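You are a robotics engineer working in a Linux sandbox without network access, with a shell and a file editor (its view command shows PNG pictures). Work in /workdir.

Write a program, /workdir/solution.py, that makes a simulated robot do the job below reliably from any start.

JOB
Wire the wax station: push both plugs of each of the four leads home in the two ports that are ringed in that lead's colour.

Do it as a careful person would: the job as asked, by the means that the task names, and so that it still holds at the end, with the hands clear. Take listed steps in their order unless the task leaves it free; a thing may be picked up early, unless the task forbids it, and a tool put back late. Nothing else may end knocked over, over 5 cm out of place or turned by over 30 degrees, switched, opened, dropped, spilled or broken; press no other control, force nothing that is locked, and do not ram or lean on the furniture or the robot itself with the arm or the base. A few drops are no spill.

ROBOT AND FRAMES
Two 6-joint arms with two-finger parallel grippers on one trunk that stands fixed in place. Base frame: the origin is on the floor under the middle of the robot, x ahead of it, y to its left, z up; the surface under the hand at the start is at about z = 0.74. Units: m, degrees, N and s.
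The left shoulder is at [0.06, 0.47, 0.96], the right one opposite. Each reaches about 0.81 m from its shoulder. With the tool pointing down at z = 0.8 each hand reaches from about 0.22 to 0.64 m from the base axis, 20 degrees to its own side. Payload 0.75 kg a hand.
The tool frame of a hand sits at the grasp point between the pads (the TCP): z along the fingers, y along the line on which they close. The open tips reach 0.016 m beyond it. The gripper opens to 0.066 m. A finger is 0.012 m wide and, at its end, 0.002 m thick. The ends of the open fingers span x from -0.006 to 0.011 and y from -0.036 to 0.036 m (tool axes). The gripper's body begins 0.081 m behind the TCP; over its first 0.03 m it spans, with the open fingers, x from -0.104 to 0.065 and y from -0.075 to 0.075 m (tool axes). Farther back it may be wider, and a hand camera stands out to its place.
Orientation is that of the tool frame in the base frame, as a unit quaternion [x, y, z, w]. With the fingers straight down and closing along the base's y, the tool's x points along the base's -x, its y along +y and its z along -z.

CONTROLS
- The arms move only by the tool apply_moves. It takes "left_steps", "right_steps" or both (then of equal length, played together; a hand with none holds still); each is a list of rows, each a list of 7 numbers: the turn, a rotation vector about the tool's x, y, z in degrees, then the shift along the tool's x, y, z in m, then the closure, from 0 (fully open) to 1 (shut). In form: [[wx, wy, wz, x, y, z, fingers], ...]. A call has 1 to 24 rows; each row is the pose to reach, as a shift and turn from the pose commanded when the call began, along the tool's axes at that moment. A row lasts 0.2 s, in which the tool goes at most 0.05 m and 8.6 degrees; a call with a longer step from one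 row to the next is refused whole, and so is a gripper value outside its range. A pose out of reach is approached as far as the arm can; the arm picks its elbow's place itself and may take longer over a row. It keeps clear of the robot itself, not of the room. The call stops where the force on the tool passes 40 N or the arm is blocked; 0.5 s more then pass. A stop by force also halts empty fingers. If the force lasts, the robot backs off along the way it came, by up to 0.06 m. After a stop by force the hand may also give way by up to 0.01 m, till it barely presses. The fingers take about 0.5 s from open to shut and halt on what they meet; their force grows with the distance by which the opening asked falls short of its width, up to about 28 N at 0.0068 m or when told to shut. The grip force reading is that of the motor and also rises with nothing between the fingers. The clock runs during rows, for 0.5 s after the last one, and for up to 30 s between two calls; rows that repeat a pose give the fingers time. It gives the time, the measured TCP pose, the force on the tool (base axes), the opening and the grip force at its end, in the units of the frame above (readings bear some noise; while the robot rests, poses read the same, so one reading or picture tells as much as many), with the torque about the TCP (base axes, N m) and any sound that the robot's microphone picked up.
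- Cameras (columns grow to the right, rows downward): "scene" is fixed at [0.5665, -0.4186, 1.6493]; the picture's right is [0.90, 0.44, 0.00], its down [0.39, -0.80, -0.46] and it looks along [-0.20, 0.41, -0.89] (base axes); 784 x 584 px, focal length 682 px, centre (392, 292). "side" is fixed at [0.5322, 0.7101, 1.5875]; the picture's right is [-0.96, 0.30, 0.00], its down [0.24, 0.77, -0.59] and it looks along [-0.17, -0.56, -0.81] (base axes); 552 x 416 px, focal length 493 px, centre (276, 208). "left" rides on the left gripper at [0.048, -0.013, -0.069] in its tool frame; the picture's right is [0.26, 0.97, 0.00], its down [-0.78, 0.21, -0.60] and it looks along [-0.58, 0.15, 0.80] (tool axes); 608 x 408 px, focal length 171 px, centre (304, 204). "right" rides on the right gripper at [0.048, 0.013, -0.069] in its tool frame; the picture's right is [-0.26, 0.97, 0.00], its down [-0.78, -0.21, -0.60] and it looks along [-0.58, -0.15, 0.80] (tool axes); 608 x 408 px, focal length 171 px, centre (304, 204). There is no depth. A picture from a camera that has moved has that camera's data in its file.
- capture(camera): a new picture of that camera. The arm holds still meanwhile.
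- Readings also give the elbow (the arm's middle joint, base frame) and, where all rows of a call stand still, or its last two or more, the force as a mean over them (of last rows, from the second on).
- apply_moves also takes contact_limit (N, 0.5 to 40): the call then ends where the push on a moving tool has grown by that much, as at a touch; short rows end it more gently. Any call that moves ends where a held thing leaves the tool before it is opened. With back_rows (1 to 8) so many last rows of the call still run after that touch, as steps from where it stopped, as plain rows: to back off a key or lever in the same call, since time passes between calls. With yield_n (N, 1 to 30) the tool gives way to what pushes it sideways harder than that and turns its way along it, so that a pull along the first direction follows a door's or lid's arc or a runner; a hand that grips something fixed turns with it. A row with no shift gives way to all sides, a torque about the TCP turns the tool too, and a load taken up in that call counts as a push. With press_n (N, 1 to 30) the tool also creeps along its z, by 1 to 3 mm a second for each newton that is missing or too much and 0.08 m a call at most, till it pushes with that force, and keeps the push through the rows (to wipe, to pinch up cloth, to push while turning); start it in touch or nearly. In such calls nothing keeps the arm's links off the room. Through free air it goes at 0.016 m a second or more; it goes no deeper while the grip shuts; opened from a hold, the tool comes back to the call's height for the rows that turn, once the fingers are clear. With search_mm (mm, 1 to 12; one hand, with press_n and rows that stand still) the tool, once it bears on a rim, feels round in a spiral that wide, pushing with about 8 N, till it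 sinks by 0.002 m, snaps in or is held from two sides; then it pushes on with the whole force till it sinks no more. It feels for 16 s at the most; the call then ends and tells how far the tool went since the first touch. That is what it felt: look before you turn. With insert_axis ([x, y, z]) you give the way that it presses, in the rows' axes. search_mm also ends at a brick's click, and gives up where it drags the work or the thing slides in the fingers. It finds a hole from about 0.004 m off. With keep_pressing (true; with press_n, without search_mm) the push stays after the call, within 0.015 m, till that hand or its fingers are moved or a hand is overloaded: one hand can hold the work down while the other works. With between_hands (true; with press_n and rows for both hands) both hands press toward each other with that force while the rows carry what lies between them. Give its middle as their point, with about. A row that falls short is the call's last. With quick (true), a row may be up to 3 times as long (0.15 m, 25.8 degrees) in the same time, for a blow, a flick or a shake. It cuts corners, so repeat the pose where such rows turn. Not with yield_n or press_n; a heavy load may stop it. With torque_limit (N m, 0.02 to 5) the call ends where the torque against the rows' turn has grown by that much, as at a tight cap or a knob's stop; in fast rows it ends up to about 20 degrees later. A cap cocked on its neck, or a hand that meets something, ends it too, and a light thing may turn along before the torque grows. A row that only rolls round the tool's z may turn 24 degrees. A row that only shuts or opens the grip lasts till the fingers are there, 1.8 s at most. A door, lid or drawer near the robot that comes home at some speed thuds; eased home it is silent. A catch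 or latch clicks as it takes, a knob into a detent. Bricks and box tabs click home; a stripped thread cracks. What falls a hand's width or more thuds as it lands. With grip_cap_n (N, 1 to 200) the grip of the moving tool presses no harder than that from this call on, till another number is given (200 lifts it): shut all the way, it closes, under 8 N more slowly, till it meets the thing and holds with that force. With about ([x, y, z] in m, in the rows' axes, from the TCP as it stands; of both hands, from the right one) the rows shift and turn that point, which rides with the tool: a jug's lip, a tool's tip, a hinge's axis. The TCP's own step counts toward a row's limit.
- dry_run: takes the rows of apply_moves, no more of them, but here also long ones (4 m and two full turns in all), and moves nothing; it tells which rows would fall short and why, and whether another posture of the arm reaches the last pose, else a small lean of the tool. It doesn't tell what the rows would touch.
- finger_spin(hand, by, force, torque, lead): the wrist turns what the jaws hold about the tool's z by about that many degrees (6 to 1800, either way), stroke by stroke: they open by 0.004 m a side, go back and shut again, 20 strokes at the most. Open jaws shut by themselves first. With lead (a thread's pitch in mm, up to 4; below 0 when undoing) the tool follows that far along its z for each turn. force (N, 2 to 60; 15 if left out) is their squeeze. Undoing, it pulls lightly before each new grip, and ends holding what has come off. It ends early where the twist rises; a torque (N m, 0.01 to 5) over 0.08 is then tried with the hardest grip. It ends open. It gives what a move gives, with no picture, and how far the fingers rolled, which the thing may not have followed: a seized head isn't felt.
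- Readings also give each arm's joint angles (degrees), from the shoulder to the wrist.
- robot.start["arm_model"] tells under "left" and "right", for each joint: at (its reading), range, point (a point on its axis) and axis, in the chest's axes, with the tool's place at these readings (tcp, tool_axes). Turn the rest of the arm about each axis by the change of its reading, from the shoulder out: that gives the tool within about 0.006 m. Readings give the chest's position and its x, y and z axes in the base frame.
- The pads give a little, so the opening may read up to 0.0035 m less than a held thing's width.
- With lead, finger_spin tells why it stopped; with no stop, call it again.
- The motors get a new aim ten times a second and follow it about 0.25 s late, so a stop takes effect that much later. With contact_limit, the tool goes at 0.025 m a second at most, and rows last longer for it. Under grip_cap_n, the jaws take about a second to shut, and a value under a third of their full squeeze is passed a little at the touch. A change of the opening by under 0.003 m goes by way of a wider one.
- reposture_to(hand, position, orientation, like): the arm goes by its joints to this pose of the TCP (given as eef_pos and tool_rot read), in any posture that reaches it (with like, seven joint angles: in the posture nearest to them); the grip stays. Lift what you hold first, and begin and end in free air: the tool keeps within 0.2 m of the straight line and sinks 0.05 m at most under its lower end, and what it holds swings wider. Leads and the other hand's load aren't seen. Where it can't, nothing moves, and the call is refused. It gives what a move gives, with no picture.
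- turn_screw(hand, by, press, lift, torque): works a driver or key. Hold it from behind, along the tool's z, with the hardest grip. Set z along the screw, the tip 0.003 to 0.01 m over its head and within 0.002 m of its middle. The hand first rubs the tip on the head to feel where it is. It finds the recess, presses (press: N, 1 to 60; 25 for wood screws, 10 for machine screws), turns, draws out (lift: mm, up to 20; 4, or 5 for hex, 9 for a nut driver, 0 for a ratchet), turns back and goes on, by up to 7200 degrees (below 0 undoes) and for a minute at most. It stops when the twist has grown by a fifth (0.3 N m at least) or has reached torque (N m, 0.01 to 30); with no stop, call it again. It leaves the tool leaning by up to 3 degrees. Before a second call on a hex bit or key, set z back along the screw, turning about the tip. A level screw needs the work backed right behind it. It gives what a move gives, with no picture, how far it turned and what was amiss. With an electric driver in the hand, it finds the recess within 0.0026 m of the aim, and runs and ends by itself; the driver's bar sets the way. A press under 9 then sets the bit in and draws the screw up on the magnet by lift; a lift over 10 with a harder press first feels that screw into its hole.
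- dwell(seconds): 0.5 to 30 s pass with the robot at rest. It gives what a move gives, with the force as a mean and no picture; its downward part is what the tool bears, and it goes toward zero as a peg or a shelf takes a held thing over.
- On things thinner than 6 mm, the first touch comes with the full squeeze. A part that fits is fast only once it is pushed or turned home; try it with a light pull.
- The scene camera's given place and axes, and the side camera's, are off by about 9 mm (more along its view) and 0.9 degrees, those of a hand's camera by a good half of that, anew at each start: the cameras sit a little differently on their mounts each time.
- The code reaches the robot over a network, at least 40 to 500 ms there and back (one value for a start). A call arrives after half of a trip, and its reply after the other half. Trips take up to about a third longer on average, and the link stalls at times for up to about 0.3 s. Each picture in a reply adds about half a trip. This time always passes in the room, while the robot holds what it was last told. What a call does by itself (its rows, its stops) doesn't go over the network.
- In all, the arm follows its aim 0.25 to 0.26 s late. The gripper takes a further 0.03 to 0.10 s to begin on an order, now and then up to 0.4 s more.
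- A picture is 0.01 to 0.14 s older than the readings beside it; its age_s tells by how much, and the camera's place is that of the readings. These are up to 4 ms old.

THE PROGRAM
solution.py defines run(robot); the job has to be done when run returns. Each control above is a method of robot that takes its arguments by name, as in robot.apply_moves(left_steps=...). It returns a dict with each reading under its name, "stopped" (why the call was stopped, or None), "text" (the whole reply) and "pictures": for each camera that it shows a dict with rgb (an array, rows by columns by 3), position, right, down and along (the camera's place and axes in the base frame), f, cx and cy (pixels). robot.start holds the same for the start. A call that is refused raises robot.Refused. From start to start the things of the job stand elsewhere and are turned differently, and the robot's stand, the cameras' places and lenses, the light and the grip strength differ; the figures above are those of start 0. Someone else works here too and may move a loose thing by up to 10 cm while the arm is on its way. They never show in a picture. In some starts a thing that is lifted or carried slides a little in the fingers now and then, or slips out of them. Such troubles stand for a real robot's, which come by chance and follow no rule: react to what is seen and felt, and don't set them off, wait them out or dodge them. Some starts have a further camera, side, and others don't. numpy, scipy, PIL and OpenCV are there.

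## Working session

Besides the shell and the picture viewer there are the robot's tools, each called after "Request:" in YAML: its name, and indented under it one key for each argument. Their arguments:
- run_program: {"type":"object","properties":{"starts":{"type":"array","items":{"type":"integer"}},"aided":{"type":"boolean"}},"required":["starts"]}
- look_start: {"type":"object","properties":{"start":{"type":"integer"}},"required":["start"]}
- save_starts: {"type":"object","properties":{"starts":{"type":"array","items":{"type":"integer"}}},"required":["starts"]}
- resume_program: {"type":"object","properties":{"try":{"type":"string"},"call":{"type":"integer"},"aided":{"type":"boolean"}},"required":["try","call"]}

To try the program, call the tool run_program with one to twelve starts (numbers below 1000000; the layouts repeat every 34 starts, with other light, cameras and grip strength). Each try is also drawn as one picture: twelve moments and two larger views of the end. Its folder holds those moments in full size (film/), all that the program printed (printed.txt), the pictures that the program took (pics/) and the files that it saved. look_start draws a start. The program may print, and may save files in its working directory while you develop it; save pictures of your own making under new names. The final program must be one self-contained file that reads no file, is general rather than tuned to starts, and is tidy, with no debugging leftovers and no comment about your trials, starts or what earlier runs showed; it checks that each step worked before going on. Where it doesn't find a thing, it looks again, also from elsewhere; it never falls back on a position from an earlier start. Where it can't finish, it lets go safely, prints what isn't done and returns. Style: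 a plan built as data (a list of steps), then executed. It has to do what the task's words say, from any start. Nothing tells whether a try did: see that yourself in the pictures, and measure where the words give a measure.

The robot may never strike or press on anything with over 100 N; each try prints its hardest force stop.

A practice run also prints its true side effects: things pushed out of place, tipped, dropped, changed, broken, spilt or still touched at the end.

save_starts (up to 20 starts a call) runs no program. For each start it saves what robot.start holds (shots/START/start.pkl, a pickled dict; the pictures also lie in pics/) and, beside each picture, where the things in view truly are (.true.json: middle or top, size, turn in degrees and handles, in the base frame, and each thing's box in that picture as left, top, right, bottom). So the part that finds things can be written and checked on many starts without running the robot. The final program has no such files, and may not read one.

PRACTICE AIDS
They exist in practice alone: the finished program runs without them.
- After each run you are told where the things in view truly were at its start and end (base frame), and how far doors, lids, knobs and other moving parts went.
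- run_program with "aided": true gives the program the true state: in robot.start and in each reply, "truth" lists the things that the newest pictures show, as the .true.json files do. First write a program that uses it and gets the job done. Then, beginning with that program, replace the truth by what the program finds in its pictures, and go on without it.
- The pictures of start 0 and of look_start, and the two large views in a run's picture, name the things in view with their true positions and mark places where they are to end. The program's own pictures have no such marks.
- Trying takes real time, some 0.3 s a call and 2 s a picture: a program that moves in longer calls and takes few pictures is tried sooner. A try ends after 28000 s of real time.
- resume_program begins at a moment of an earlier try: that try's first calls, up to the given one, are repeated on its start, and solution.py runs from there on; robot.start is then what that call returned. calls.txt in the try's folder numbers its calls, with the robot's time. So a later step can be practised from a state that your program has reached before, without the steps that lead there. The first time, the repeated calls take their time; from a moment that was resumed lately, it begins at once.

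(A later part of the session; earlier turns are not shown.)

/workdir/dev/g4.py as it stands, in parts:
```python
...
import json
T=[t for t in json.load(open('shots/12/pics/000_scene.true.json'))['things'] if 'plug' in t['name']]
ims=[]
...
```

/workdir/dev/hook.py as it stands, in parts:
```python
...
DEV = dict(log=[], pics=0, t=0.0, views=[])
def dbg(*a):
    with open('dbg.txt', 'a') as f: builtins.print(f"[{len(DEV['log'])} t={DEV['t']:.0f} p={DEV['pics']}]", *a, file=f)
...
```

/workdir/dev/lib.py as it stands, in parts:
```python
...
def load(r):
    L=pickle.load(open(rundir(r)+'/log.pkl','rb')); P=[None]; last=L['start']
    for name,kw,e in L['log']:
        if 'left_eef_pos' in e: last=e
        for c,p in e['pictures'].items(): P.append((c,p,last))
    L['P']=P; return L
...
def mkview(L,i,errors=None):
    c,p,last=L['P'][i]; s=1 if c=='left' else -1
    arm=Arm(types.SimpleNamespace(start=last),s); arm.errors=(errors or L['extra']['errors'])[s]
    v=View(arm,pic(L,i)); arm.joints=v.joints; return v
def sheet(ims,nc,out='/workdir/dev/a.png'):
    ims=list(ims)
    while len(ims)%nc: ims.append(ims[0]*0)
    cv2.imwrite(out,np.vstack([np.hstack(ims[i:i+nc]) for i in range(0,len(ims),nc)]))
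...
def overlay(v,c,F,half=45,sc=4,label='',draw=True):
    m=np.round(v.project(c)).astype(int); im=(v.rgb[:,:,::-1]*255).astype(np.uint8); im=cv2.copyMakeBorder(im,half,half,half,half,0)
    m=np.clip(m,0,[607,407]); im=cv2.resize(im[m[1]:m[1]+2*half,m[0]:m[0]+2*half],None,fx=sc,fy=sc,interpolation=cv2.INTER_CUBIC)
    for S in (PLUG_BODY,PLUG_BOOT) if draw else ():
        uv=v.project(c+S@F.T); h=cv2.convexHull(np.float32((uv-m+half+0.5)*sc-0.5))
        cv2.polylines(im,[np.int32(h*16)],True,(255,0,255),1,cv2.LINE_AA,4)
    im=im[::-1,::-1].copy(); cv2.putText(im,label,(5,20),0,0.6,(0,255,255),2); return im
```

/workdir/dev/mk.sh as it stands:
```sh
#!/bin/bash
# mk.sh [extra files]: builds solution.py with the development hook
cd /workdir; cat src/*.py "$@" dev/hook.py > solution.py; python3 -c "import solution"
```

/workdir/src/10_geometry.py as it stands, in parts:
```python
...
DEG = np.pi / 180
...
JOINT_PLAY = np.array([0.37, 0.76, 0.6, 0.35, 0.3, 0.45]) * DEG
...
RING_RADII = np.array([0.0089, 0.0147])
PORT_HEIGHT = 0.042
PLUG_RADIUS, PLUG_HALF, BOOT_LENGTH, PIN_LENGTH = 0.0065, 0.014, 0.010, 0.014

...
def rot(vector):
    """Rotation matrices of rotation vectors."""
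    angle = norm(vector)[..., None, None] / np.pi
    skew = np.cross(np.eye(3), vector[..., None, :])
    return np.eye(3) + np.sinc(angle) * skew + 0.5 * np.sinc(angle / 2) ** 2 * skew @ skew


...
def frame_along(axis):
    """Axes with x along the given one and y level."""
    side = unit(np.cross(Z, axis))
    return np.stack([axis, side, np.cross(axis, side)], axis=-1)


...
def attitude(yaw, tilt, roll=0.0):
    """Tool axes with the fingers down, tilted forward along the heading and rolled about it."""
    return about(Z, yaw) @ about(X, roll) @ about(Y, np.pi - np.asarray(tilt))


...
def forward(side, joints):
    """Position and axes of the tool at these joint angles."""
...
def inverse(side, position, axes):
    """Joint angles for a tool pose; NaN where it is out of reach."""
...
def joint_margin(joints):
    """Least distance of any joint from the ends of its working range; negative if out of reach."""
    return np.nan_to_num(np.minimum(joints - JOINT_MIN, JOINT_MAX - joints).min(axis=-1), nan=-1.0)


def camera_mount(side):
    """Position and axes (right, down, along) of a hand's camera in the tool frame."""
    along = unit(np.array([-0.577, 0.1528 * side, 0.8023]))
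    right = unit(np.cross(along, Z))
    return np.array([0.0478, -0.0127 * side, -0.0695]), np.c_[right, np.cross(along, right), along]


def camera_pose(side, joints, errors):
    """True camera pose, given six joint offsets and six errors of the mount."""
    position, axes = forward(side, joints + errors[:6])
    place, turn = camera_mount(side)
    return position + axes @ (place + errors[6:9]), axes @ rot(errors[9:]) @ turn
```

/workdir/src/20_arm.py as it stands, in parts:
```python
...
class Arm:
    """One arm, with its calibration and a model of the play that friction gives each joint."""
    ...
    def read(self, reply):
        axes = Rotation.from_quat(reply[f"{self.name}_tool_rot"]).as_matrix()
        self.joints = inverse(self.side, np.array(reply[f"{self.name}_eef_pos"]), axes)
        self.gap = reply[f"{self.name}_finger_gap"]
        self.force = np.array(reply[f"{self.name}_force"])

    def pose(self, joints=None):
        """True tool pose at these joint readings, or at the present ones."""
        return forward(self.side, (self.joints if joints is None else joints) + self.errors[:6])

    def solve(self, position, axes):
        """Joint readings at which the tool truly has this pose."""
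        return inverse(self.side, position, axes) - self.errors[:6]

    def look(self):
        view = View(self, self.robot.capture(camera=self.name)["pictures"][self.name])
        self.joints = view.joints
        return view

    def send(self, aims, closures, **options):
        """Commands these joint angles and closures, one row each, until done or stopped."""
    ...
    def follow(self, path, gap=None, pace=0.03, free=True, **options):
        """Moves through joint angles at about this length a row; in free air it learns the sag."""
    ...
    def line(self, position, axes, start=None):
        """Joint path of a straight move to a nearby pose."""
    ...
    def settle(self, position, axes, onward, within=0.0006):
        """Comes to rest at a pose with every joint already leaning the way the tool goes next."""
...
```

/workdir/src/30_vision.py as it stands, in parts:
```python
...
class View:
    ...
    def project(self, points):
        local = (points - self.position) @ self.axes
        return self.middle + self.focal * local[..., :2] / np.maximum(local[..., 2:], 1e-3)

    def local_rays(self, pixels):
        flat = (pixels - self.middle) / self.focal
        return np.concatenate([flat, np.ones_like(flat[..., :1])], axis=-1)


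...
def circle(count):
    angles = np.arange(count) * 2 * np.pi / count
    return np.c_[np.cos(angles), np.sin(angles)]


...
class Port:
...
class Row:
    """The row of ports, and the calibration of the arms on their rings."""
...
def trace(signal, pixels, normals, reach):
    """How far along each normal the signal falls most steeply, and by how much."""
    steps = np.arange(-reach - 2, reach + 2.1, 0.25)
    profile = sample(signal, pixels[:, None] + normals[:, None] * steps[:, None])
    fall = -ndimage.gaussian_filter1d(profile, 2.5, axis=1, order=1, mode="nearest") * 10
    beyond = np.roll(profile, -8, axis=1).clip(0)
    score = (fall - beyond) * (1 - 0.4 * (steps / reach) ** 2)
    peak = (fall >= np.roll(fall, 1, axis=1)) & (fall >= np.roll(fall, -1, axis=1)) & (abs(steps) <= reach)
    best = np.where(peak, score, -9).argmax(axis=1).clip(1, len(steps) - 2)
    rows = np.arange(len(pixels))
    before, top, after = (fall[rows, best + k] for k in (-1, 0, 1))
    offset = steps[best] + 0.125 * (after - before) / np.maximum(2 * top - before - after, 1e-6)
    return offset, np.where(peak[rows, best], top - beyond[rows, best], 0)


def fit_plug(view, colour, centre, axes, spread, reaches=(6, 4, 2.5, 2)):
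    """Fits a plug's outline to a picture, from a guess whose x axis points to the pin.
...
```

```bash
cd /workdir; sed -i 's/PORT_HEIGHT = 0.042/PORT_HEIGHT = 0.0455/; s/= 0.0065, 0.014, 0.010, 0.014/= 0.0064, 0.01375, 0.010, 0.014/' src/10_geometry.py
python3 - <<'E'
s=open('/workdir/src/30_vision.py').read()
s=s.replace("offset = steps[best] + 0.125 * (after - before) / np.maximum(2 * top - before - after, 1e-6)","offset = steps[best] + 0.125 * np.clip((after - before) / np.maximum(2 * top - before - after, 1e-6), -1, 1)")
open('/workdir/src/30_vision.py','w').write(s)
E
sed -n '105,116p' runs/009_start0/calls.txt | cut -c1-150
cat > dev/t5.py <<'E'
exec(open('/workdir/dev/lib.py').read())
L=load('009'); ims=[]
for i in (46,47,48,49,51,57,61):
    v=mkview(L,i); P,R=v.arm.pose(); F=R@attitude(0,30*DEG).T
    c,F,q=fit_plug(v,'blue',P+R@[0.0,0,0.012],F,np.array([.003,.003,.003,.1,.05]),(8,6,4,2.5,2,2)); print(i,R.T@(c-P),(R.T@F)[:,0],q); ims.append(overlay(v,c,F,45,4,str(i)))
L=load('008')
for i in (24,25,26,27,29,38,39,40):
    v=mkview(L,i); P,R=v.arm.pose(); F=R@attitude(0,30*DEG).T
    c,F,q=fit_plug(v,'blue' if i<35 else 'yellow',P+R@[0.0,0,0.012],F,np.array([.003,.003,.003,.1,.05]),(8,6,4,2.5,2,2)); print(i,R.T@(c-P),(R.T@F)[:,0],q); ims.append(overlay(v,c,F,45,4,str(i)))
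sheet(ims,5)
E
python3 dev/t5.py
```

```text
105 223.8 s apply_moves
106 223.8 s capture
107 225.2 s apply_moves
108 225.3 s capture
109 227.2 s apply_moves
110 227.2 s capture
111 232.7 s apply_moves
112 234.3 s apply_moves
113 236.3 s apply_moves
114 238.4 s apply_moves
115 240.6 s apply_moves
116 242.8 s apply_moves
46 [-0.0003  0.      0.0126] [-0.8713 -0.0218  0.4902] 0.8727272727272727
47 [-0.0002  0.0001  0.0124] [-0.8687 -0.0159  0.495 ] 0.7818181818181819
48 [-0.0003  0.0001  0.0118] [-0.8997 -0.0227  0.4359] 0.7454545454545455
49 [-0.0005  0.0001  0.0112] [-0.9273 -0.0238  0.3736] 0.7586206896551724
51 [-0.0013  0.0002  0.0096] [-0.9408 -0.0408  0.3366] 0.6551724137931034
57 [0.0002 0.0002 0.0099] [-0.9392 -0.0168  0.3429] 0.847457627118644
61 [0.0004 0.0001 0.0103] [-0.9229 -0.0181  0.3846] 0.8448275862068966
24 [-0.0015  0.0003  0.0137] [-0.8601 -0.008   0.5101] 0.7090909090909091
25 [-0.0016  0.0003  0.0137] [-0.8572 -0.0126  0.5149] 0.6181818181818182
26 [-0.0018  0.0001  0.0141] [-0.8668 -0.0131  0.4985] 0.6727272727272727
27 [-0.0018  0.0002  0.0139] [-0.865  -0.0131  0.5015] 0.5818181818181818
29 [-0.0022  0.0004  0.0085] [-0.9424 -0.0561  0.3296] 0.8070175438596491
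38 [-0.0003  0.0002  0.0144] [-0.8594 -0.009   0.5112] 0.7818181818181819
39 [-0.0003  0.0002  0.0143] [-0.8541 -0.0119  0.52  ] 0.6727272727272727
40 [-0.0004  0.0002  0.0144] [-0.8594 -0.0153  0.5111] 0.7090909090909091
```

View /workdir/dev/a.png

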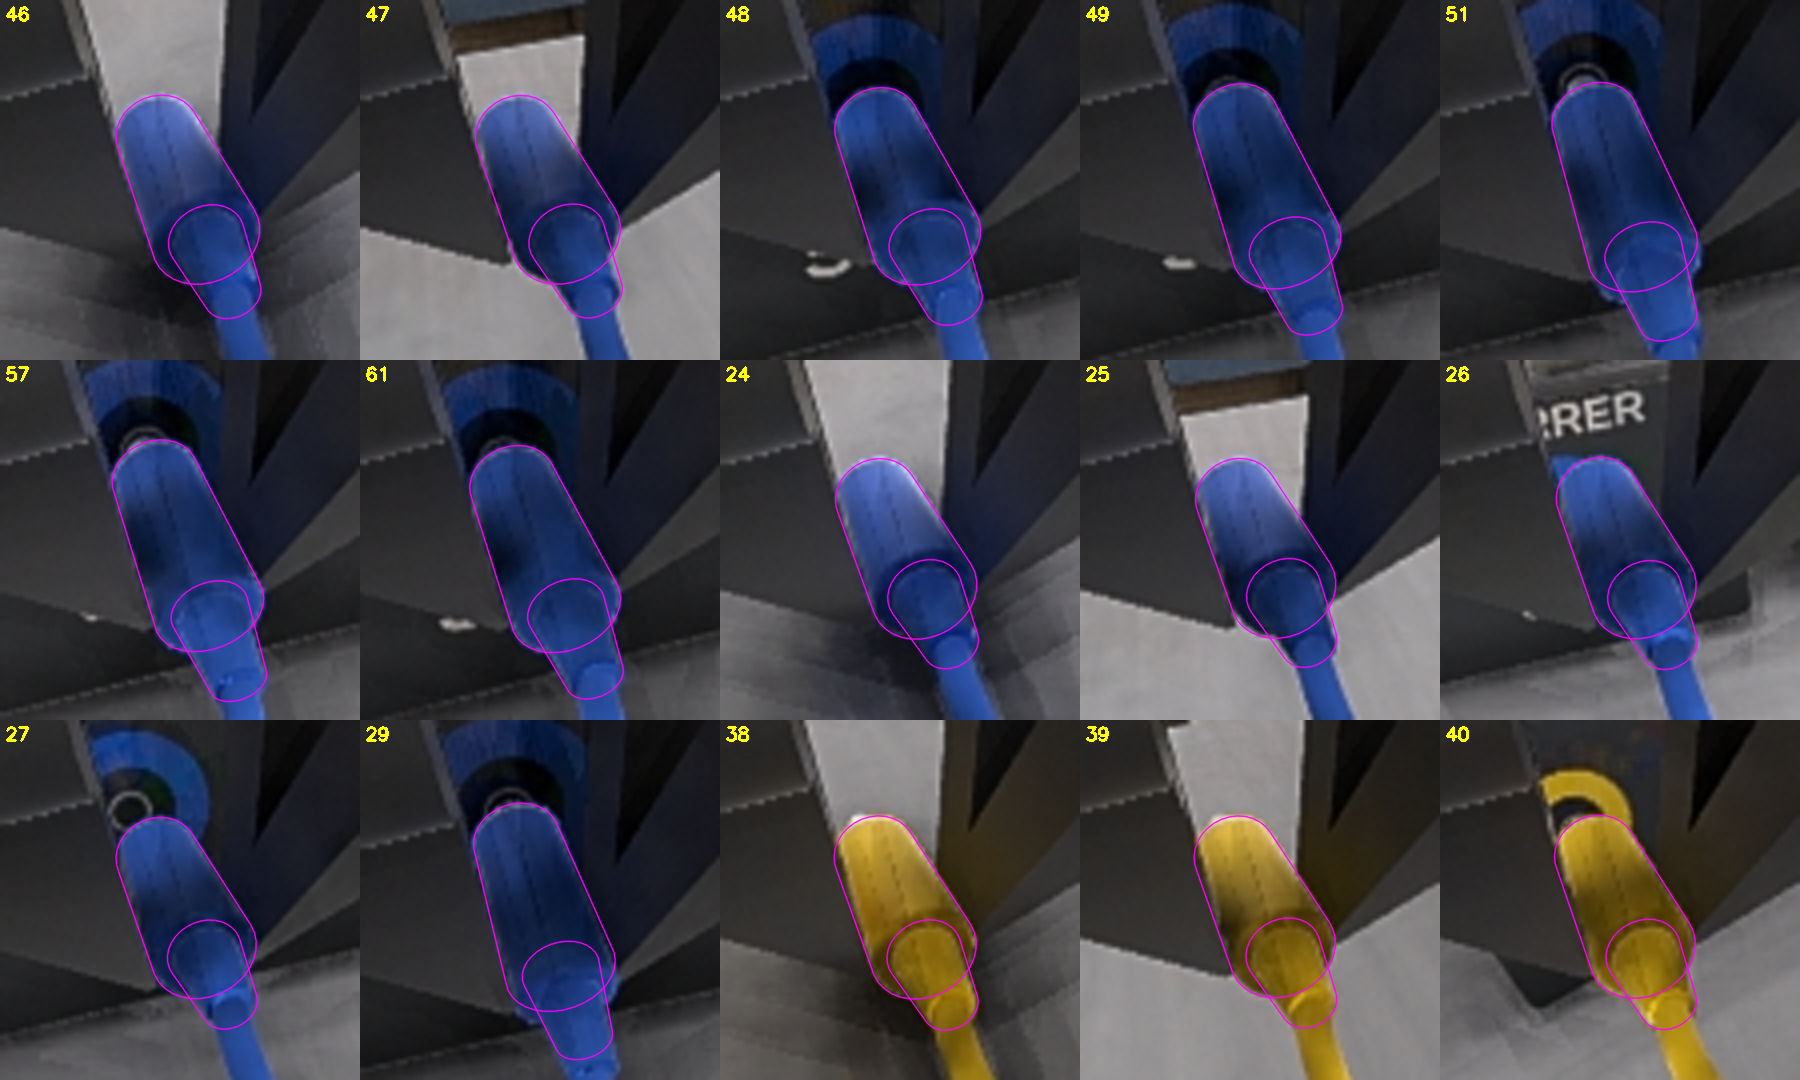

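```bash
cd /workdir; cat > dev/resume.py <<'E'


def restore(robot, tag, call):
    import glob
    L = pickle.load(open(glob.glob(f'/workdir/runs/{tag}*')[0] + '/log.pkl', 'rb')); E = L['extra']
    arms = {s: Arm(robot, s) for s in (1, -1)}; row = Row(arms); DEV['extra'] = E
    row.ports = [Port(*p) for p in E['ports']]; row.table = row.ports[0].position[2] - PORT_HEIGHT
    for s, arm in arms.items():
        arm.errors = E['errors'][s]; h = arm.name; st = L['start']
        p, R = np.array(st[h + '_eef_pos']), Rotation.from_quat(st[h + '_tool_rot']).as_matrix()
        for name, kw, e in L['log'][:call]:
            if name == 'apply_moves' and h + '_steps' in kw:
                r = np.array(kw[h + '_steps'][-1]); p, R = p + R @ r[3:6], R @ rot(r[:3] * DEG); arm.closure = r[6]
        arm.aim = inverse(s, p, R)
    return arms, row
def go(arm, p, R, **kw):
    q = arm.solve(np.array(p), R); assert np.isfinite(q).all(); arm.follow(np.linspace(arm.joints, q, 20)[1:], **kw)
def extra(r): return [l for l in r['text'].split('\n') if not l.startswith(('left', 'right', 'chest', 't:'))]
def true_plugs(robot, colour):
    robot.capture(camera='scene'); T = robot.truth; T = T['things'] if isinstance(T, dict) else T
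    return [(t['centre'], t.get('tilt')) for t in T if t['name'] == colour + ' plug']
TILT = 30 * DEG
E
cat > dev/exp3.py <<'E'
def run(robot):
    arms, row = restore(robot, '009', 110); arm = arms[-1]; colour = 'blue'
    arm.sag = np.array([-0.03, -0.25, 0.22, -1.0, -0.1, 0.8]) * DEG
    lc, lF = np.array([-0.0002, 0.0001, 0.0124]), attitude(0, TILT).T
    port = [p for p in row.ports if p.colour == colour][-1]
    def at(depth, up=0, left=0):
        R = frame_along(port.axis) @ lF.T
        return port.position + (depth - PLUG_HALF) * port.axis + up * Z + left * Y - R @ lc, R
    def front():
        P, R = arm.pose(); return np.round((P + R @ (lc + PLUG_HALF * lF[:, 0]) - port.position) * 1000, 1)
    go(arm, *at(-0.03, 0.0, 0.001), pace=0.04); arm.settle(*at(-0.016, 0, 0.001), port.axis); dbg(front(), arm.sag / DEG)
    r = arm.follow(arm.line(*at(-0.006, 0, 0.001)), pace=0.004, free=False); dbg(front(), arm.force); arm.look()
    def jac(q):
        return (forward(arm.side, q + 1e-6 * np.eye(6))[0] - forward(arm.side, q)[0]).T / 1e-6
    K = np.array([85, 220, 240, 60, 130, 30.])
    for F in (3, 6, 9, 12, 15, 18, 21, 24, 12, 0, -3, -6, -9, -12, -15, -18):
        d = front()[0] / 1000; q = arm.solve(*at(d, 0, 0.001)); sense = np.sign(arm.solve(*at(d + 0.003, 0, 0.001)) - q) * np.sign(F)
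        aim = q + arm.sag + sense * JOINT_PLAY * 0.7 + jac(q).T @ (F * port.axis) / K
        r = arm.send(np.array([(arm.aim + aim) / 2, aim, aim]), np.ones(3)); dbg(F, front(), arm.force, extra(r))
        if F in (24, 0): arm.look(); dbg(true_plugs(robot, colour))
    arm.look()
E
dev/mk.sh dev/resume.py dev/exp3.py
```

```text
(no output)
```

Request:
resume_program:
  try: "009_start0"
  call: 110
  aided: true

```text
start 0: the program ran to its end; ended at 261 s after 28 calls; force stops 0; side effects: blue lead b is still touched; picture: runs/010_start0/film.png
truly, at the start (base frame, m): green lead middle [0.321, 0.029, 0.744]; green plug middle [0.278, 0.269, 0.746], turned -179.0 degrees; green plug middle [0.398, -0.204, 0.746], turned 14.0 degrees; red lead middle [0.345, 0.239, 0.744]; red plug middle [0.336, 0.484, 0.746], turned 180.0 degrees; red plug middle [0.38, -0.003, 0.746], turned 12.0 degrees; blue lead middle [0.399, -0.028, 0.742]; blue plug middle [0.376, 0.216, 0.746], turned -178.0 degrees; blue plug middle [0.423, -0.273, 0.746], turned 7.0 degrees; yellow lead middle [0.328, 0.042, 0.742]; yellow plug middle [0.357, 0.281, 0.746], turned 8.0 degrees; yellow plug middle [0.308, -0.197, 0.746], turned 155.0 degrees
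truly, at the end (base frame, m): green lead middle [0.321, 0.029, 0.743]; green plug middle [0.276, 0.269, 0.747], turned -180.0 degrees; green plug middle [0.396, -0.205, 0.747], turned 15.0 degrees; red lead middle [0.345, 0.239, 0.744]; red plug middle [0.336, 0.484, 0.746], turned 180.0 degrees; red plug middle [0.38, -0.004, 0.747], turned 12.0 degrees; blue lead middle [0.393, -0.025, 0.751]; blue plug middle [0.375, 0.206, 0.747], turned 6.0 degrees; blue plug middle [0.493, -0.17, 0.785], turned -101.0 degrees; yellow lead middle [0.328, 0.042, 0.742]; yellow plug middle [0.357, 0.281, 0.747], turned 14.0 degrees; yellow plug middle [0.308, -0.197, 0.747], turned 160.0 degrees; duct tape middle [0.822, -0.38, 0.764], turned -76.0 degrees
```

```bash
cd /workdir; ls runs; cut -c1-260 runs/010*/dbg.txt
```

```text
003_start0
004_start0
005_start0
005_start12
006_start0
007_start0
008_start0
009_start0
010_start0
[5 t=240 p=0] [-16.8  -0.3  -0. ] [-0.0529 -0.1533 -0.2038 -1.1161  0.0031  0.7134]
[6 t=242 p=0] [-7.2  0.9 -0.3] [-11.5  -8.3   6.2]
[8 t=243 p=1] 3 [-6.7  0.8 -0.3] [-9.3 -5.2  3.5] []
[9 t=244 p=1] 6 [-6.4  0.9 -0.6] [-11.9  -5.6   2.5] []
[10 t=246 p=1] 9 [-5.6  1.  -0.5] [-11.6  -2.2   2.2] []
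[11 t=247 p=1] 12 [-5.3  1.1 -0.5] [-16.8  -6.3   1.1] []
[12 t=248 p=1] 15 [-3.2  0.9 -0.2] [-15.5  -3.1  -1. ] []
[13 t=249 p=1] 18 [-1.2  0.9 -0.3] [-19.2  -3.8  -0.6] ['heard: snap']
[14 t=250 p=1] 21 [-1.1  0.9 -0.3] [-23.9  -4.    0.3] []
[15 t=251 p=1] 24 [-0.9  0.8 -0.3] [-28.7  -4.1   0.8] []
[17 t=251 p=3] [([0.375, 0.206, 0.747], 90), ([0.496, -0.17, 0.785], 91)]
[18 t=253 p=3] 12 [-0.9  0.6 -0.2] [-18.7  -6.    2.2] []
[19 t=254 p=3] 0 [-1.   0.5 -0.2] [-2.7 -0.2  3.3] []
[21 t=254 p=5] [([0.375, 0.206, 0.747], 90), ([0.496, -0.17, 0.785], 91)]
[22 t=255 p=5] -3 [-1.1  0.4 -0.1] [ 3.5  1.2 -0.8] []
[23 t=256 p=5] -6 [-1.2  0.4 -0.2] [6.  1.2 0. ] []
[24 t=258 p=5] -9 [-1.3  0.3 -0.1] [ 9.4  1.7 -1.1] []
[25 t=259 p=5] -12 [-1.4  0.2 -0.1] [11.1  1.3 -1.6] []
[26 t=260 p=5] -15 [-2.7  0.3 -0.1] [11.4 -2.1  0.7] []
[27 t=261 p=5] -18 [-3.5  0.2 -0.2] [13.6 -0.1  2.1] []
```

```bash
cd /workdir; python3 - <<'E'
import json,glob,pickle,cv2,numpy as np
exec(open('/workdir/dev/lib.py').read())
L=load('010'); print([ (k,v) for k,v in L['log'][12][2].items() if not k.startswith(('left','right','chest','text','truth'))])
rows=[]
for s in range(34):
    P={}
    for f in glob.glob(f'shots/{s}/pics/*.true.json'):
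        for t in json.load(open(f))['things']:
            if 'plug' in t['name']: P[(t['name'],tuple(t['centre']))]=P.get((t['name'],tuple(t['centre'])),[])+[(f,t['box'])]
    for k,v in P.items():
        if k[1][0]>0.465: rows.append((s,k,v))
ims=[]
for s,k,v in rows:
    f,b=max(v,key=lambda e:(e[1][2]-e[1][0])*(e[1][3]-e[1][1])*(2 if 'scene' in e[0] else 1)); im=cv2.imread(f.replace('.true.json','.png')); im=cv2.copyMakeBorder(im,60,60,60,60,0)
    u,w=(b[0]+b[2])//2+60,(b[1]+b[3])//2+60; c=cv2.resize(im[w-55:w+55,u-55:u+55],None,fx=2.3,fy=2.3,interpolation=cv2.INTER_CUBIC); cv2.putText(c,f'{s} {k[0][:1]} {k[1][0]} {k[1][1]}',(3,16),0,0.5,(0,255,255),1); ims.append(c)
print(len(ims)); sheet(ims,7)
E
```

```text
[('stopped', None), ('t', 249.1), ('heard', 'snap'), ('pictures', {})]Traceback (most recent call last):
  File "<stdin>", line 9, in <module>
KeyError: 'box'
```

View /workdir/dev/a.png

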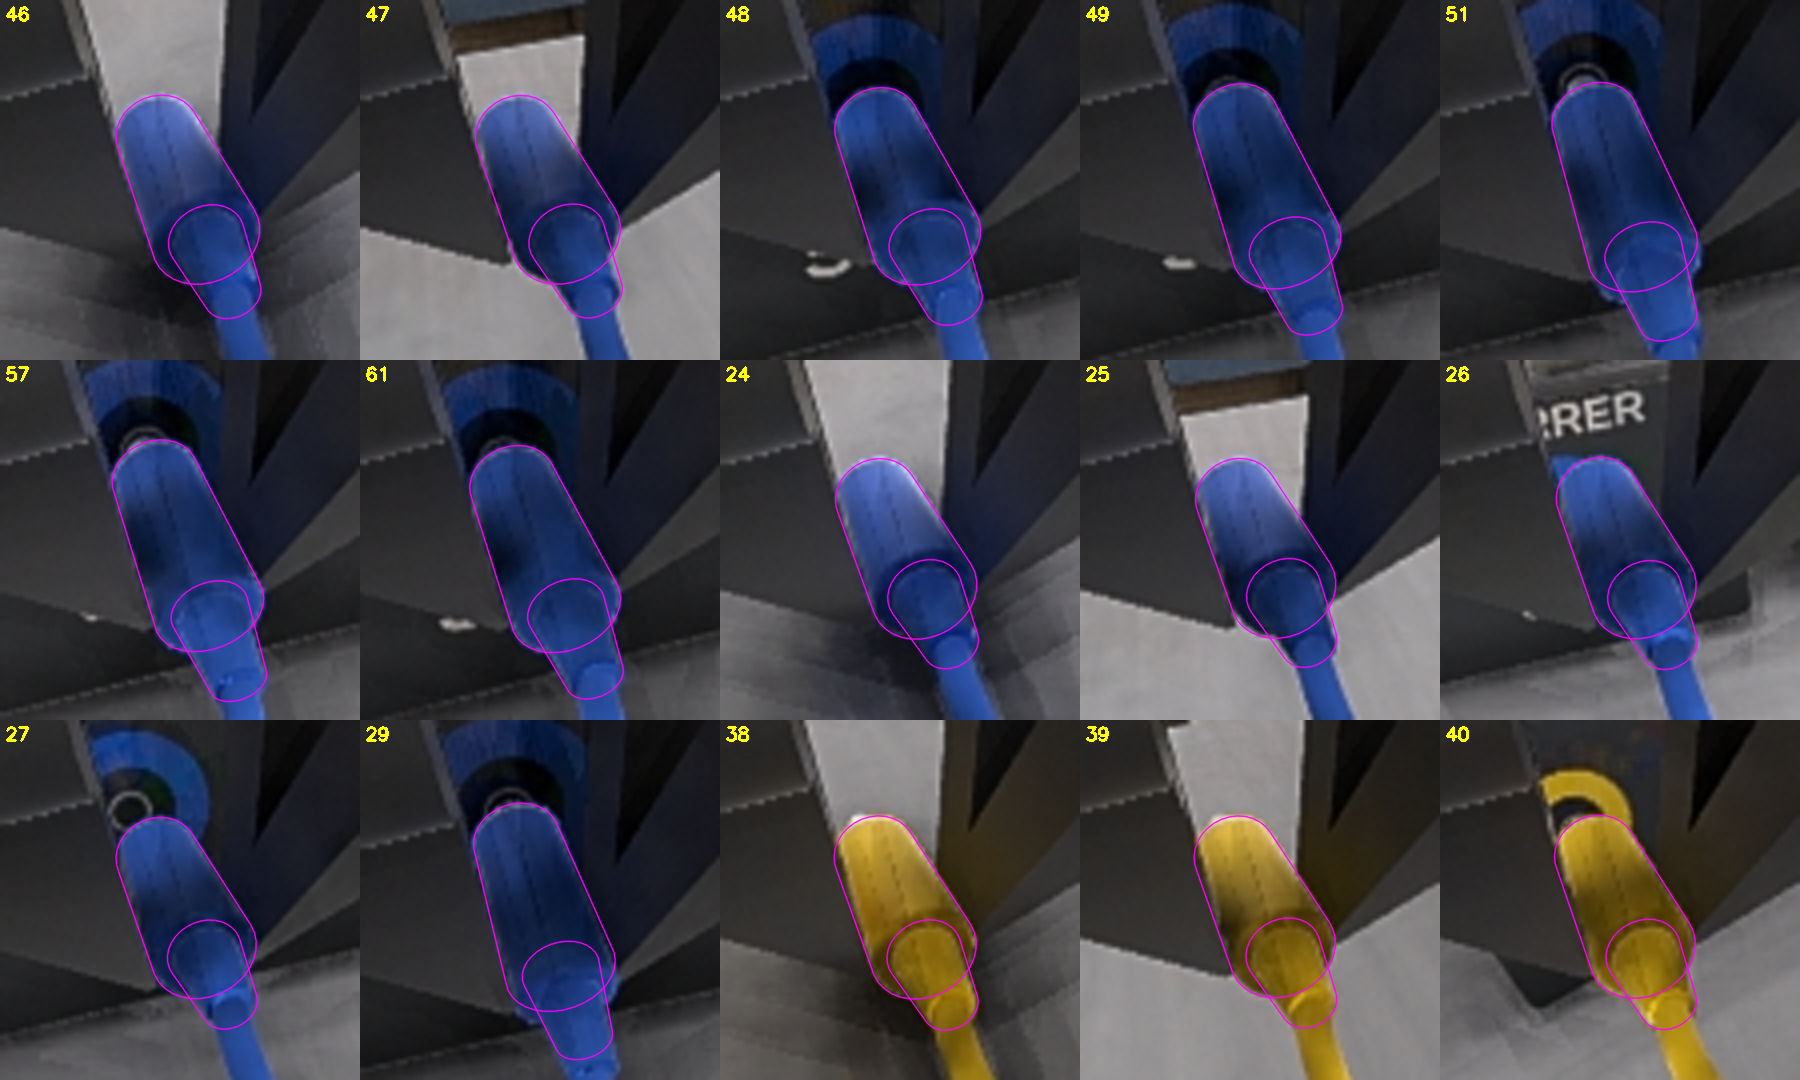

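```bash
cd /workdir; python3 - <<'E'
import json,glob,pickle,cv2,numpy as np
exec(open('/workdir/dev/lib.py').read())
rows=[]
for s in range(34):
    P={}
    for f in glob.glob(f'shots/{s}/pics/*.true.json'):
        for t in json.load(open(f))['things']:
            if 'plug' in t['name'] and 'box' in t: P[(t['name'],tuple(t['centre']))]=P.get((t['name'],tuple(t['centre'])),[])+[(f,t['box'])]
    for k,v in P.items():
        if k[1][0]>0.462: rows.append((s,k,v))
ims=[]
for s,k,v in rows:
    f,b=max(v,key=lambda e:(e[1][2]-e[1][0])*(e[1][3]-e[1][1])*(2 if 'scene' in e[0] else 1)); im=cv2.imread(f.replace('.true.json','.png')); im=cv2.copyMakeBorder(im,60,60,60,60,0)
    u,w=(b[0]+b[2])//2+60,(b[1]+b[3])//2+60; c=cv2.resize(im[w-55:w+55,u-55:u+55],None,fx=2.0,fy=2.0,interpolation=cv2.INTER_CUBIC); cv2.putText(c,f'{s} {k[0][:1]} {k[1][0]} {k[1][1]}',(3,16),0,0.5,(0,255,255),1); ims.append(c)
print(len(ims)); sheet(ims,7)
E
```

```text
47
```

View /workdir/dev/a.png

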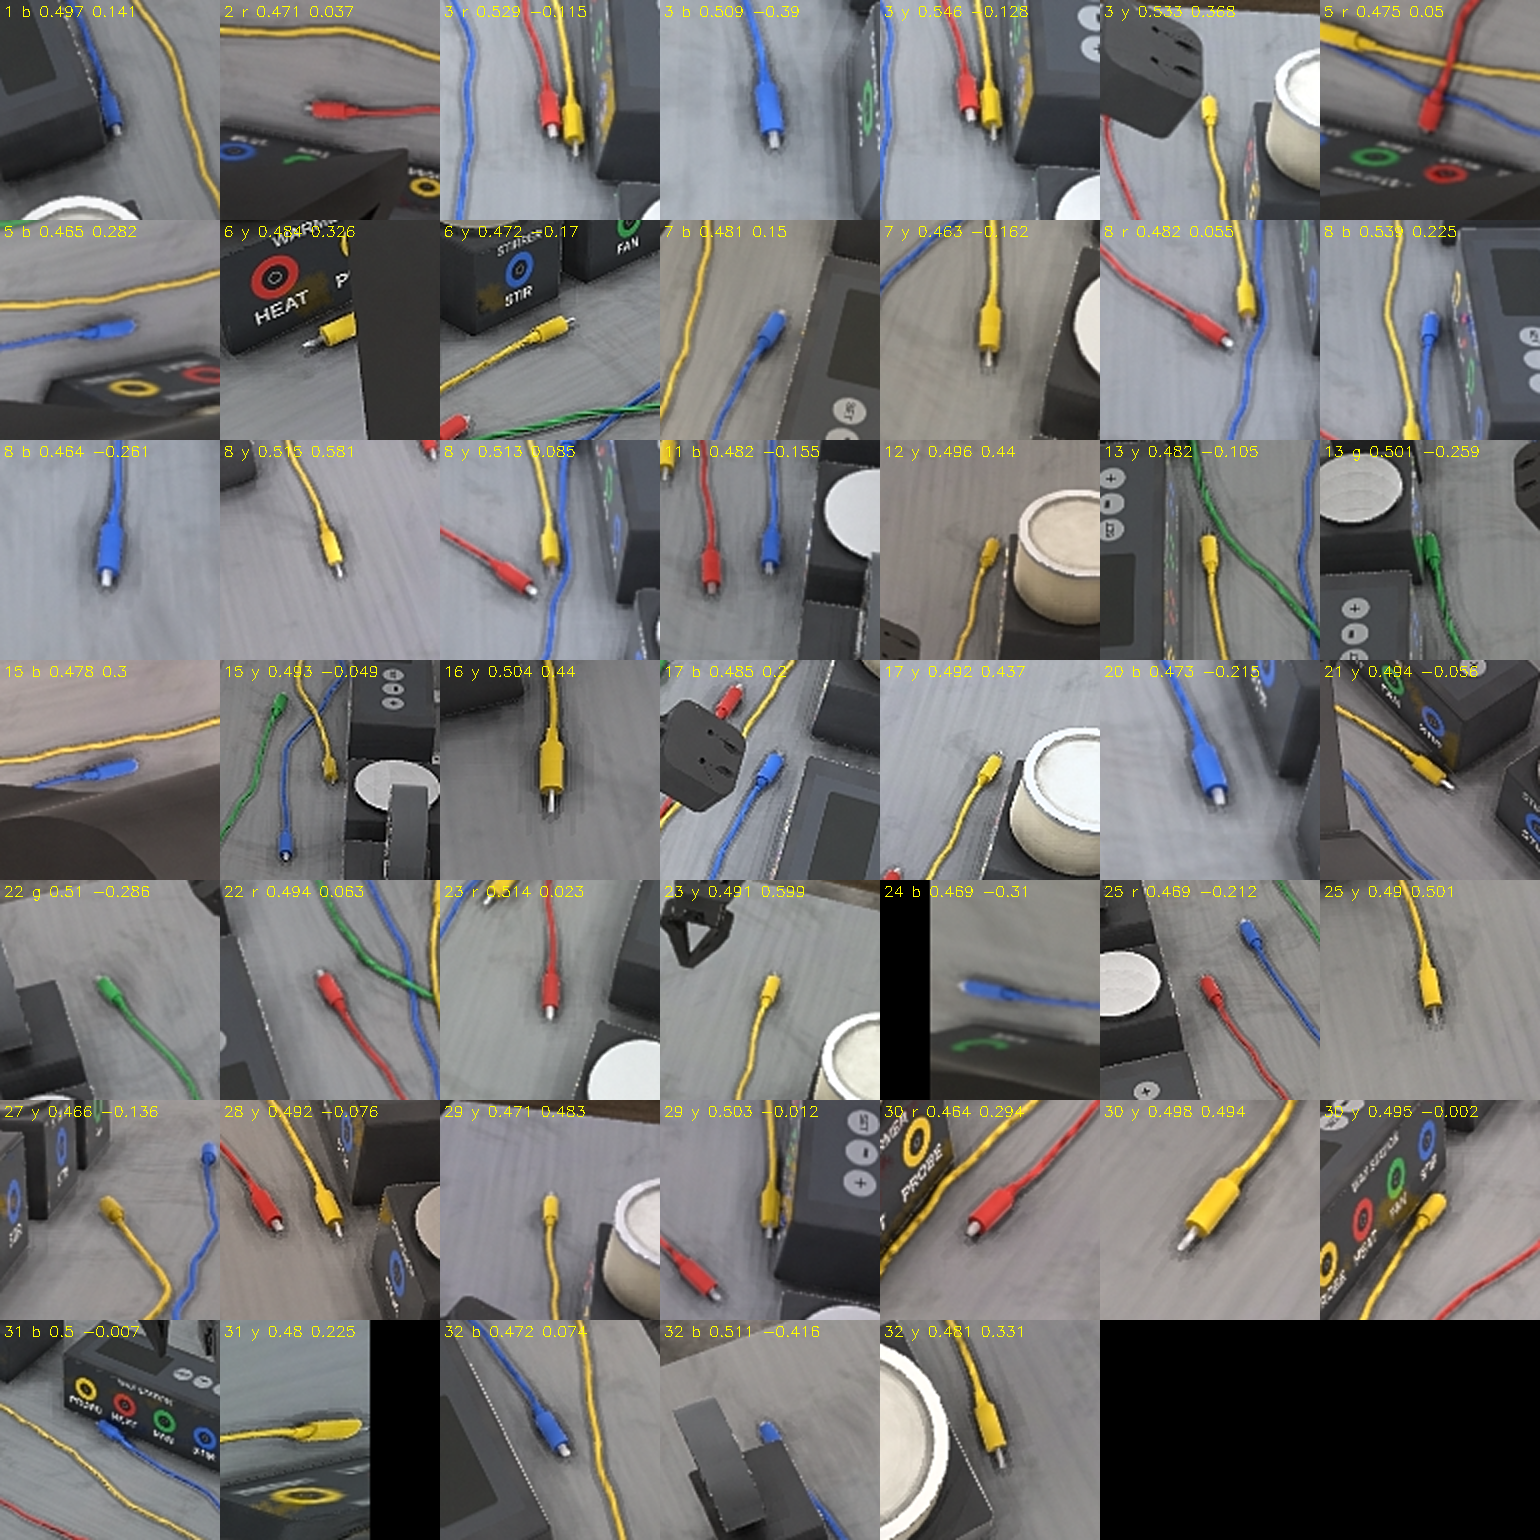

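```bash
cd /workdir; cat >> src/10_geometry.py <<'E'


def finger_points(gap, side):
    """Points along the edges of one finger, in the tool frame."""
    sections = np.array([[0.016, -0.003, 0.0085, 0.0, 0.002], [0.0, -0.009, 0.0136, 0.0017, 0.009],
                         [-0.02, -0.0166, 0.02, 0.0038, 0.02], [-0.045, -0.026, 0.028, 0.0064, 0.027],
                         [-0.08, -0.02, 0.02, 0.01, 0.027]])
    levels = np.array([16, 8, 0, -10, -20, -32, -45, -57, -68, -80]) / 1000
    z, front, back, inner, outer = (np.interp(-levels, -sections[:, 0], column) for column in sections.T)
    return np.vstack([np.c_[x, side * (gap / 2 + y), z] for x in (front, back) for y in (inner, outer)])


def block_points(*spans):
    """Points along the edges of a block."""
    grid = np.array(list(itertools.product(*(np.linspace(a, b, int((b - a) / 0.025) + 2) for a, b in spans))))
    return grid[np.isclose(grid[..., None], spans).any(axis=-1).sum(axis=-1) >= 2]


PALM = np.vstack([block_points((-0.035, 0.025), (-0.076, 0.076), (-0.098, -0.078)),
                  block_points((0.04, 0.065), (-0.026, 0.026), (-0.092, -0.068)),
                  block_points((-0.105, -0.055), (-0.032, 0.032), (-0.135, -0.095)),
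                  block_points((-0.035, 0.02), (-0.03, 0.03), (-0.2, -0.13))])


def hand_points(gap):
    return np.vstack([finger_points(gap, 1), finger_points(gap, -1), PALM])
E
python3 - <<'E'
s=open('/workdir/src/30_vision.py').read()
s=s.replace('''    def local_rays(self, pixels):''','''    def clear(self, fingers=(1, -1), margin=2):
        """Mask of the picture that these fingers do not hide."""
        position, axes = self.arm.pose(self.joints)
        mask = np.ones(self.rgb.shape[:2], np.uint8)
        for side in fingers:
            corners = self.project(position + finger_points(self.gap, side) @ axes.T)
            cv2.fillConvexPoly(mask, cv2.convexHull(np.int32(np.round(corners))), 0)
        return cv2.erode(mask, np.ones((2 * margin + 1,) * 2, np.uint8), borderValue=0)

    def local_rays(self, pixels):''')
open('/workdir/src/30_vision.py','w').write(s)
E
cat > dev/t6.py <<'E'
exec(open('/workdir/dev/lib.py').read())
ims=[]
for r,i in (('008',3),('008',12),('008',22),('008',27),('008',31),('009',47)):
    v=mkview(load(r),i); m=v.clear(margin=0); im=(v.rgb[:,:,::-1]**0.6*255).astype(np.uint8).copy()
    cv2.drawContours(im,cv2.findContours(1-m,cv2.RETR_LIST,cv2.CHAIN_APPROX_NONE)[0],-1,(255,0,255),1); ims.append(im[::-1,::-1])
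sheet(ims,3); print(len(hand_points(.02)))
E
python3 dev/t6.py
```

```text
196
```

View /workdir/dev/a.png

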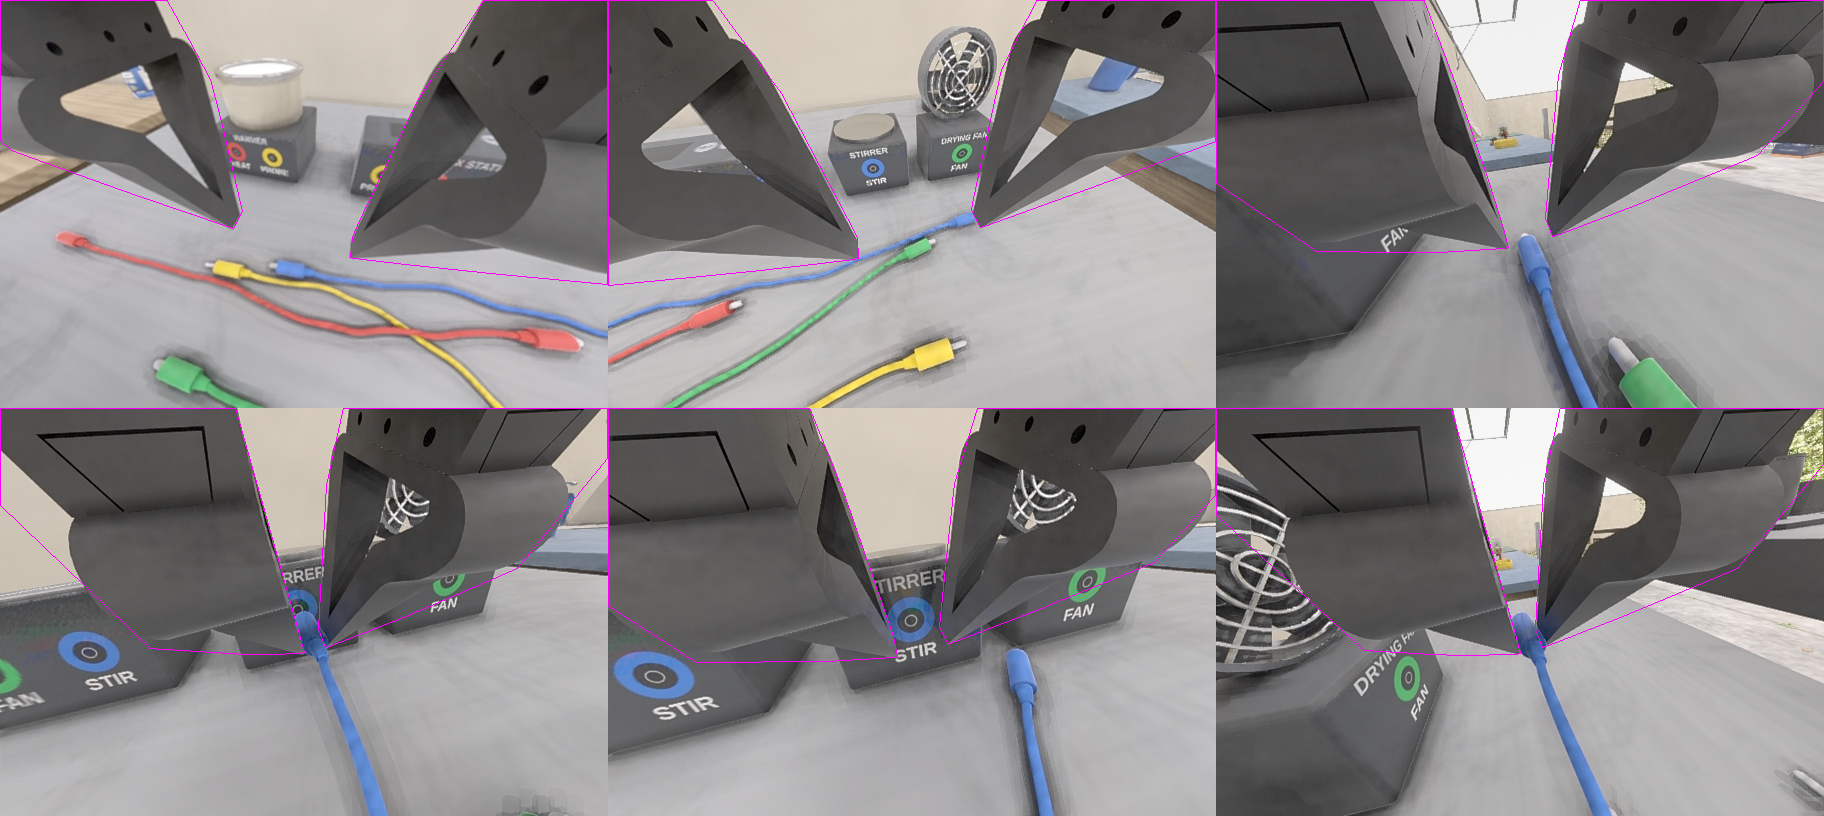

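```bash
cd /workdir; cat > dev/design.py <<'E'
exec(open('/workdir/dev/lib.py').read())
rng=np.random.default_rng(0)
YS=np.array([.354,.294,.138,.082,.026,-.03,-.166,-.296])
place,turn=camera_mount(1)
def mask(gap):
    m=np.ones((408,608),np.uint8)
    for s in (1,-1):
        l=(finger_points(gap,s)-place)@turn; uv=[303.5,203.5]+171.2*l[:,:2]/np.maximum(l[:,2:],1e-3); cv2.fillConvexPoly(m,cv2.convexHull(np.int32(uv)),0)
    return cv2.erode(m,np.ones((7,7),np.uint8),borderValue=0)
M=mask(0.0)
cands=[]
for x,z in ((.32,.83),(.36,.83),(.36,.87),(.40,.88),(.43,.92),(.36,.92),(.40,.96),(.44,.97)):
  for y in (-.03,.05,.13,.22,.3,.4):
    for yaw in (-90,-60,-30,0,30,60,90):
      for tilt in (5,25,40):
        p=np.array([x,y,z]); R=attitude(yaw*DEG,tilt*DEG); q=inverse(1,p,R); H=p+hand_points(0)@R.T
        if joint_margin(q)>10*DEG and not ((H[:,0]>0.44)&(H[:,2]<0.94)).any(): cands.append(((x,y,z,yaw,tilt),q))
print(len(cands))
lay=[(0.51,0,1),(0.51,0,-1),(.47,.1,1),(.57,-.1,1),(.56,.1,-1),(.48,-.1,-1),(.57,.12,1),(.51,.1,-1)]
ring=np.c_[np.zeros(8),circle(8)]*RING_RADII[1]
def obs(q,e,P):
    C,A=camera_pose(1,q,e); l=(P[:,None]+ring-C)@A; return [303.5,203.5]+171.2*l[...,:2]/np.maximum(l[...,2:],1e-3),l
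N=12+24; infos=[];vis=[];tests=[];priors=[]
spread=np.r_[np.array([1,1.5,1.5,3,3,3])*DEG,[.004]*3,[.5*DEG]*3]
for fx,dy,mir in lay:
    P=np.c_[np.full(8,fx),(YS+dy)*mir,np.full(8,.7855)]; I=[];V=[]
    for c,q in cands:
        uv,l=obs(q,np.zeros(12),P); u=np.int32(uv); ok=(l[...,2]>0.02).all(1)&(u[...,0]>=0).all(1)&(u[...,0]<608).all(1)&(u[...,1]>=0).all(1)&(u[...,1]<408).all(1)
        ok&=M[u[...,1].clip(0,407),u[...,0].clip(0,607)].all(1); d=uv-uv.mean(1,keepdims=True); sv=np.linalg.svd(d,compute_uv=False); ok&=(sv[:,1]>11)&(sv[:,0]<110)&(sv[:,0]<2.6*sv[:,1])
        J=np.zeros((8,8,2,N))
        if ok.any():
            for k in range(12): J[...,k]=(obs(q,1e-6*np.eye(12)[k],P)[0]-uv)/1e-6
            for k in range(3):
                D=(obs(q,np.zeros(12),P+1e-6*np.eye(3)[k])[0]-uv)/1e-6
                for j in range(8): J[j,...,12+3*j+k]=D[j]
        J=J[ok].reshape(-1,N)/0.7; I.append(J.T@J); V.append(ok)
    pr=np.diag(np.r_[1/spread**2,[1/.02**2]*24])
    for j in range(7):
        g=np.zeros(N); g[14+3*j]=1; g[17+3*j]=-1; pr+=np.outer(g,g)/.0004**2
    T=[]
    for j in range(8):
        if P[j,1]>-0.05:
            for p,R in ((P[j]-[.02,0,-.01],attitude(0,.5,0.3*(P[j,1]<.1))),(P[j]*[.7,1,.97],attitude(-1.5,.5)),(P[j]*[.7,1,.97],attitude(1.5,.5))):
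                q=inverse(1,p,R)
                if joint_margin(q)<0: continue
                G=np.zeros((3,N)); G[:,:6]=((forward(1,q+1e-6*np.eye(6))[0]-p)/1e-6).T; G[:,12+3*j:15+3*j]=-np.eye(3); T.append(G)
    G=np.zeros((3,N)); G[:,6:9]=np.eye(3); G[:,9:]=0; G[:,9:12]=np.cross(np.eye(3),[0,0,.0125]-place).T; T=np.vstack(T); tests.append(T.T@T/len(T)+G.T@G/3)
    infos.append(np.array(I)); vis.append(np.array(V)&True); priors.append(pr); 
    vis[-1]=(vis[-1],P[:,1]>-0.02)
def score(sel):
    s=0;miss=0
    for I,(V,need),T,pr in zip(infos,vis,tests,priors):
        s+=np.sqrt(np.trace(np.linalg.solve(pr+I[sel].sum(0),T)))*1000; miss+=np.maximum(2-V[sel].sum(0),0)[need].sum()
    return s/len(lay)+0.05*miss,miss
for n in (6,7):
    sel=[]
    for k in range(n): sel.append(min(range(len(cands)),key=lambda c:score(sel+[c])[0]))
    for it in range(2):
        for k in range(n): sel[k]=min(range(len(cands)),key=lambda c:score(sel[:k]+sel[k+1:]+[c])[0])
    print(n,score(sel),[cands[c][0] for c in sel],[np.mean([v[0][c].sum() for v in vis]) for c in sel])
E
OMP_NUM_THREADS=1 timeout 550 python3 dev/design.py
```

```text
707
6 (np.float64(0.7123063144209107), np.int64(0)) [(0.36, 0.22, 0.92, 0, 40), (0.4, 0.13, 0.88, -90, 5), (0.36, 0.05, 0.87, 90, 5), (0.32, 0.05, 0.83, 60, 40), (0.44, 0.4, 0.97, 0, 25), (0.44, -0.03, 0.97, 0, 40)] [np.float64(5.625), np.float64(1.25), np.float64(2.25), np.float64(1.375), np.float64(2.75), np.float64(5.625)]
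7 (np.float64(0.574020170229351), np.int64(0)) [(0.36, 0.22, 0.92, 0, 40), (0.43, 0.13, 0.92, 0, 25), (0.36, 0.05, 0.92, 90, 5), (0.36, 0.13, 0.83, 90, 40), (0.44, 0.4, 0.97, 0, 25), (0.44, -0.03, 0.97, 0, 40), (0.36, 0.05, 0.87, -90, 5)] [np.float64(5.625), np.float64(4.5), np.float64(2.375), np.float64(1.5), np.float64(2.75), np.float64(5.625), np.float64(1.625)]
```

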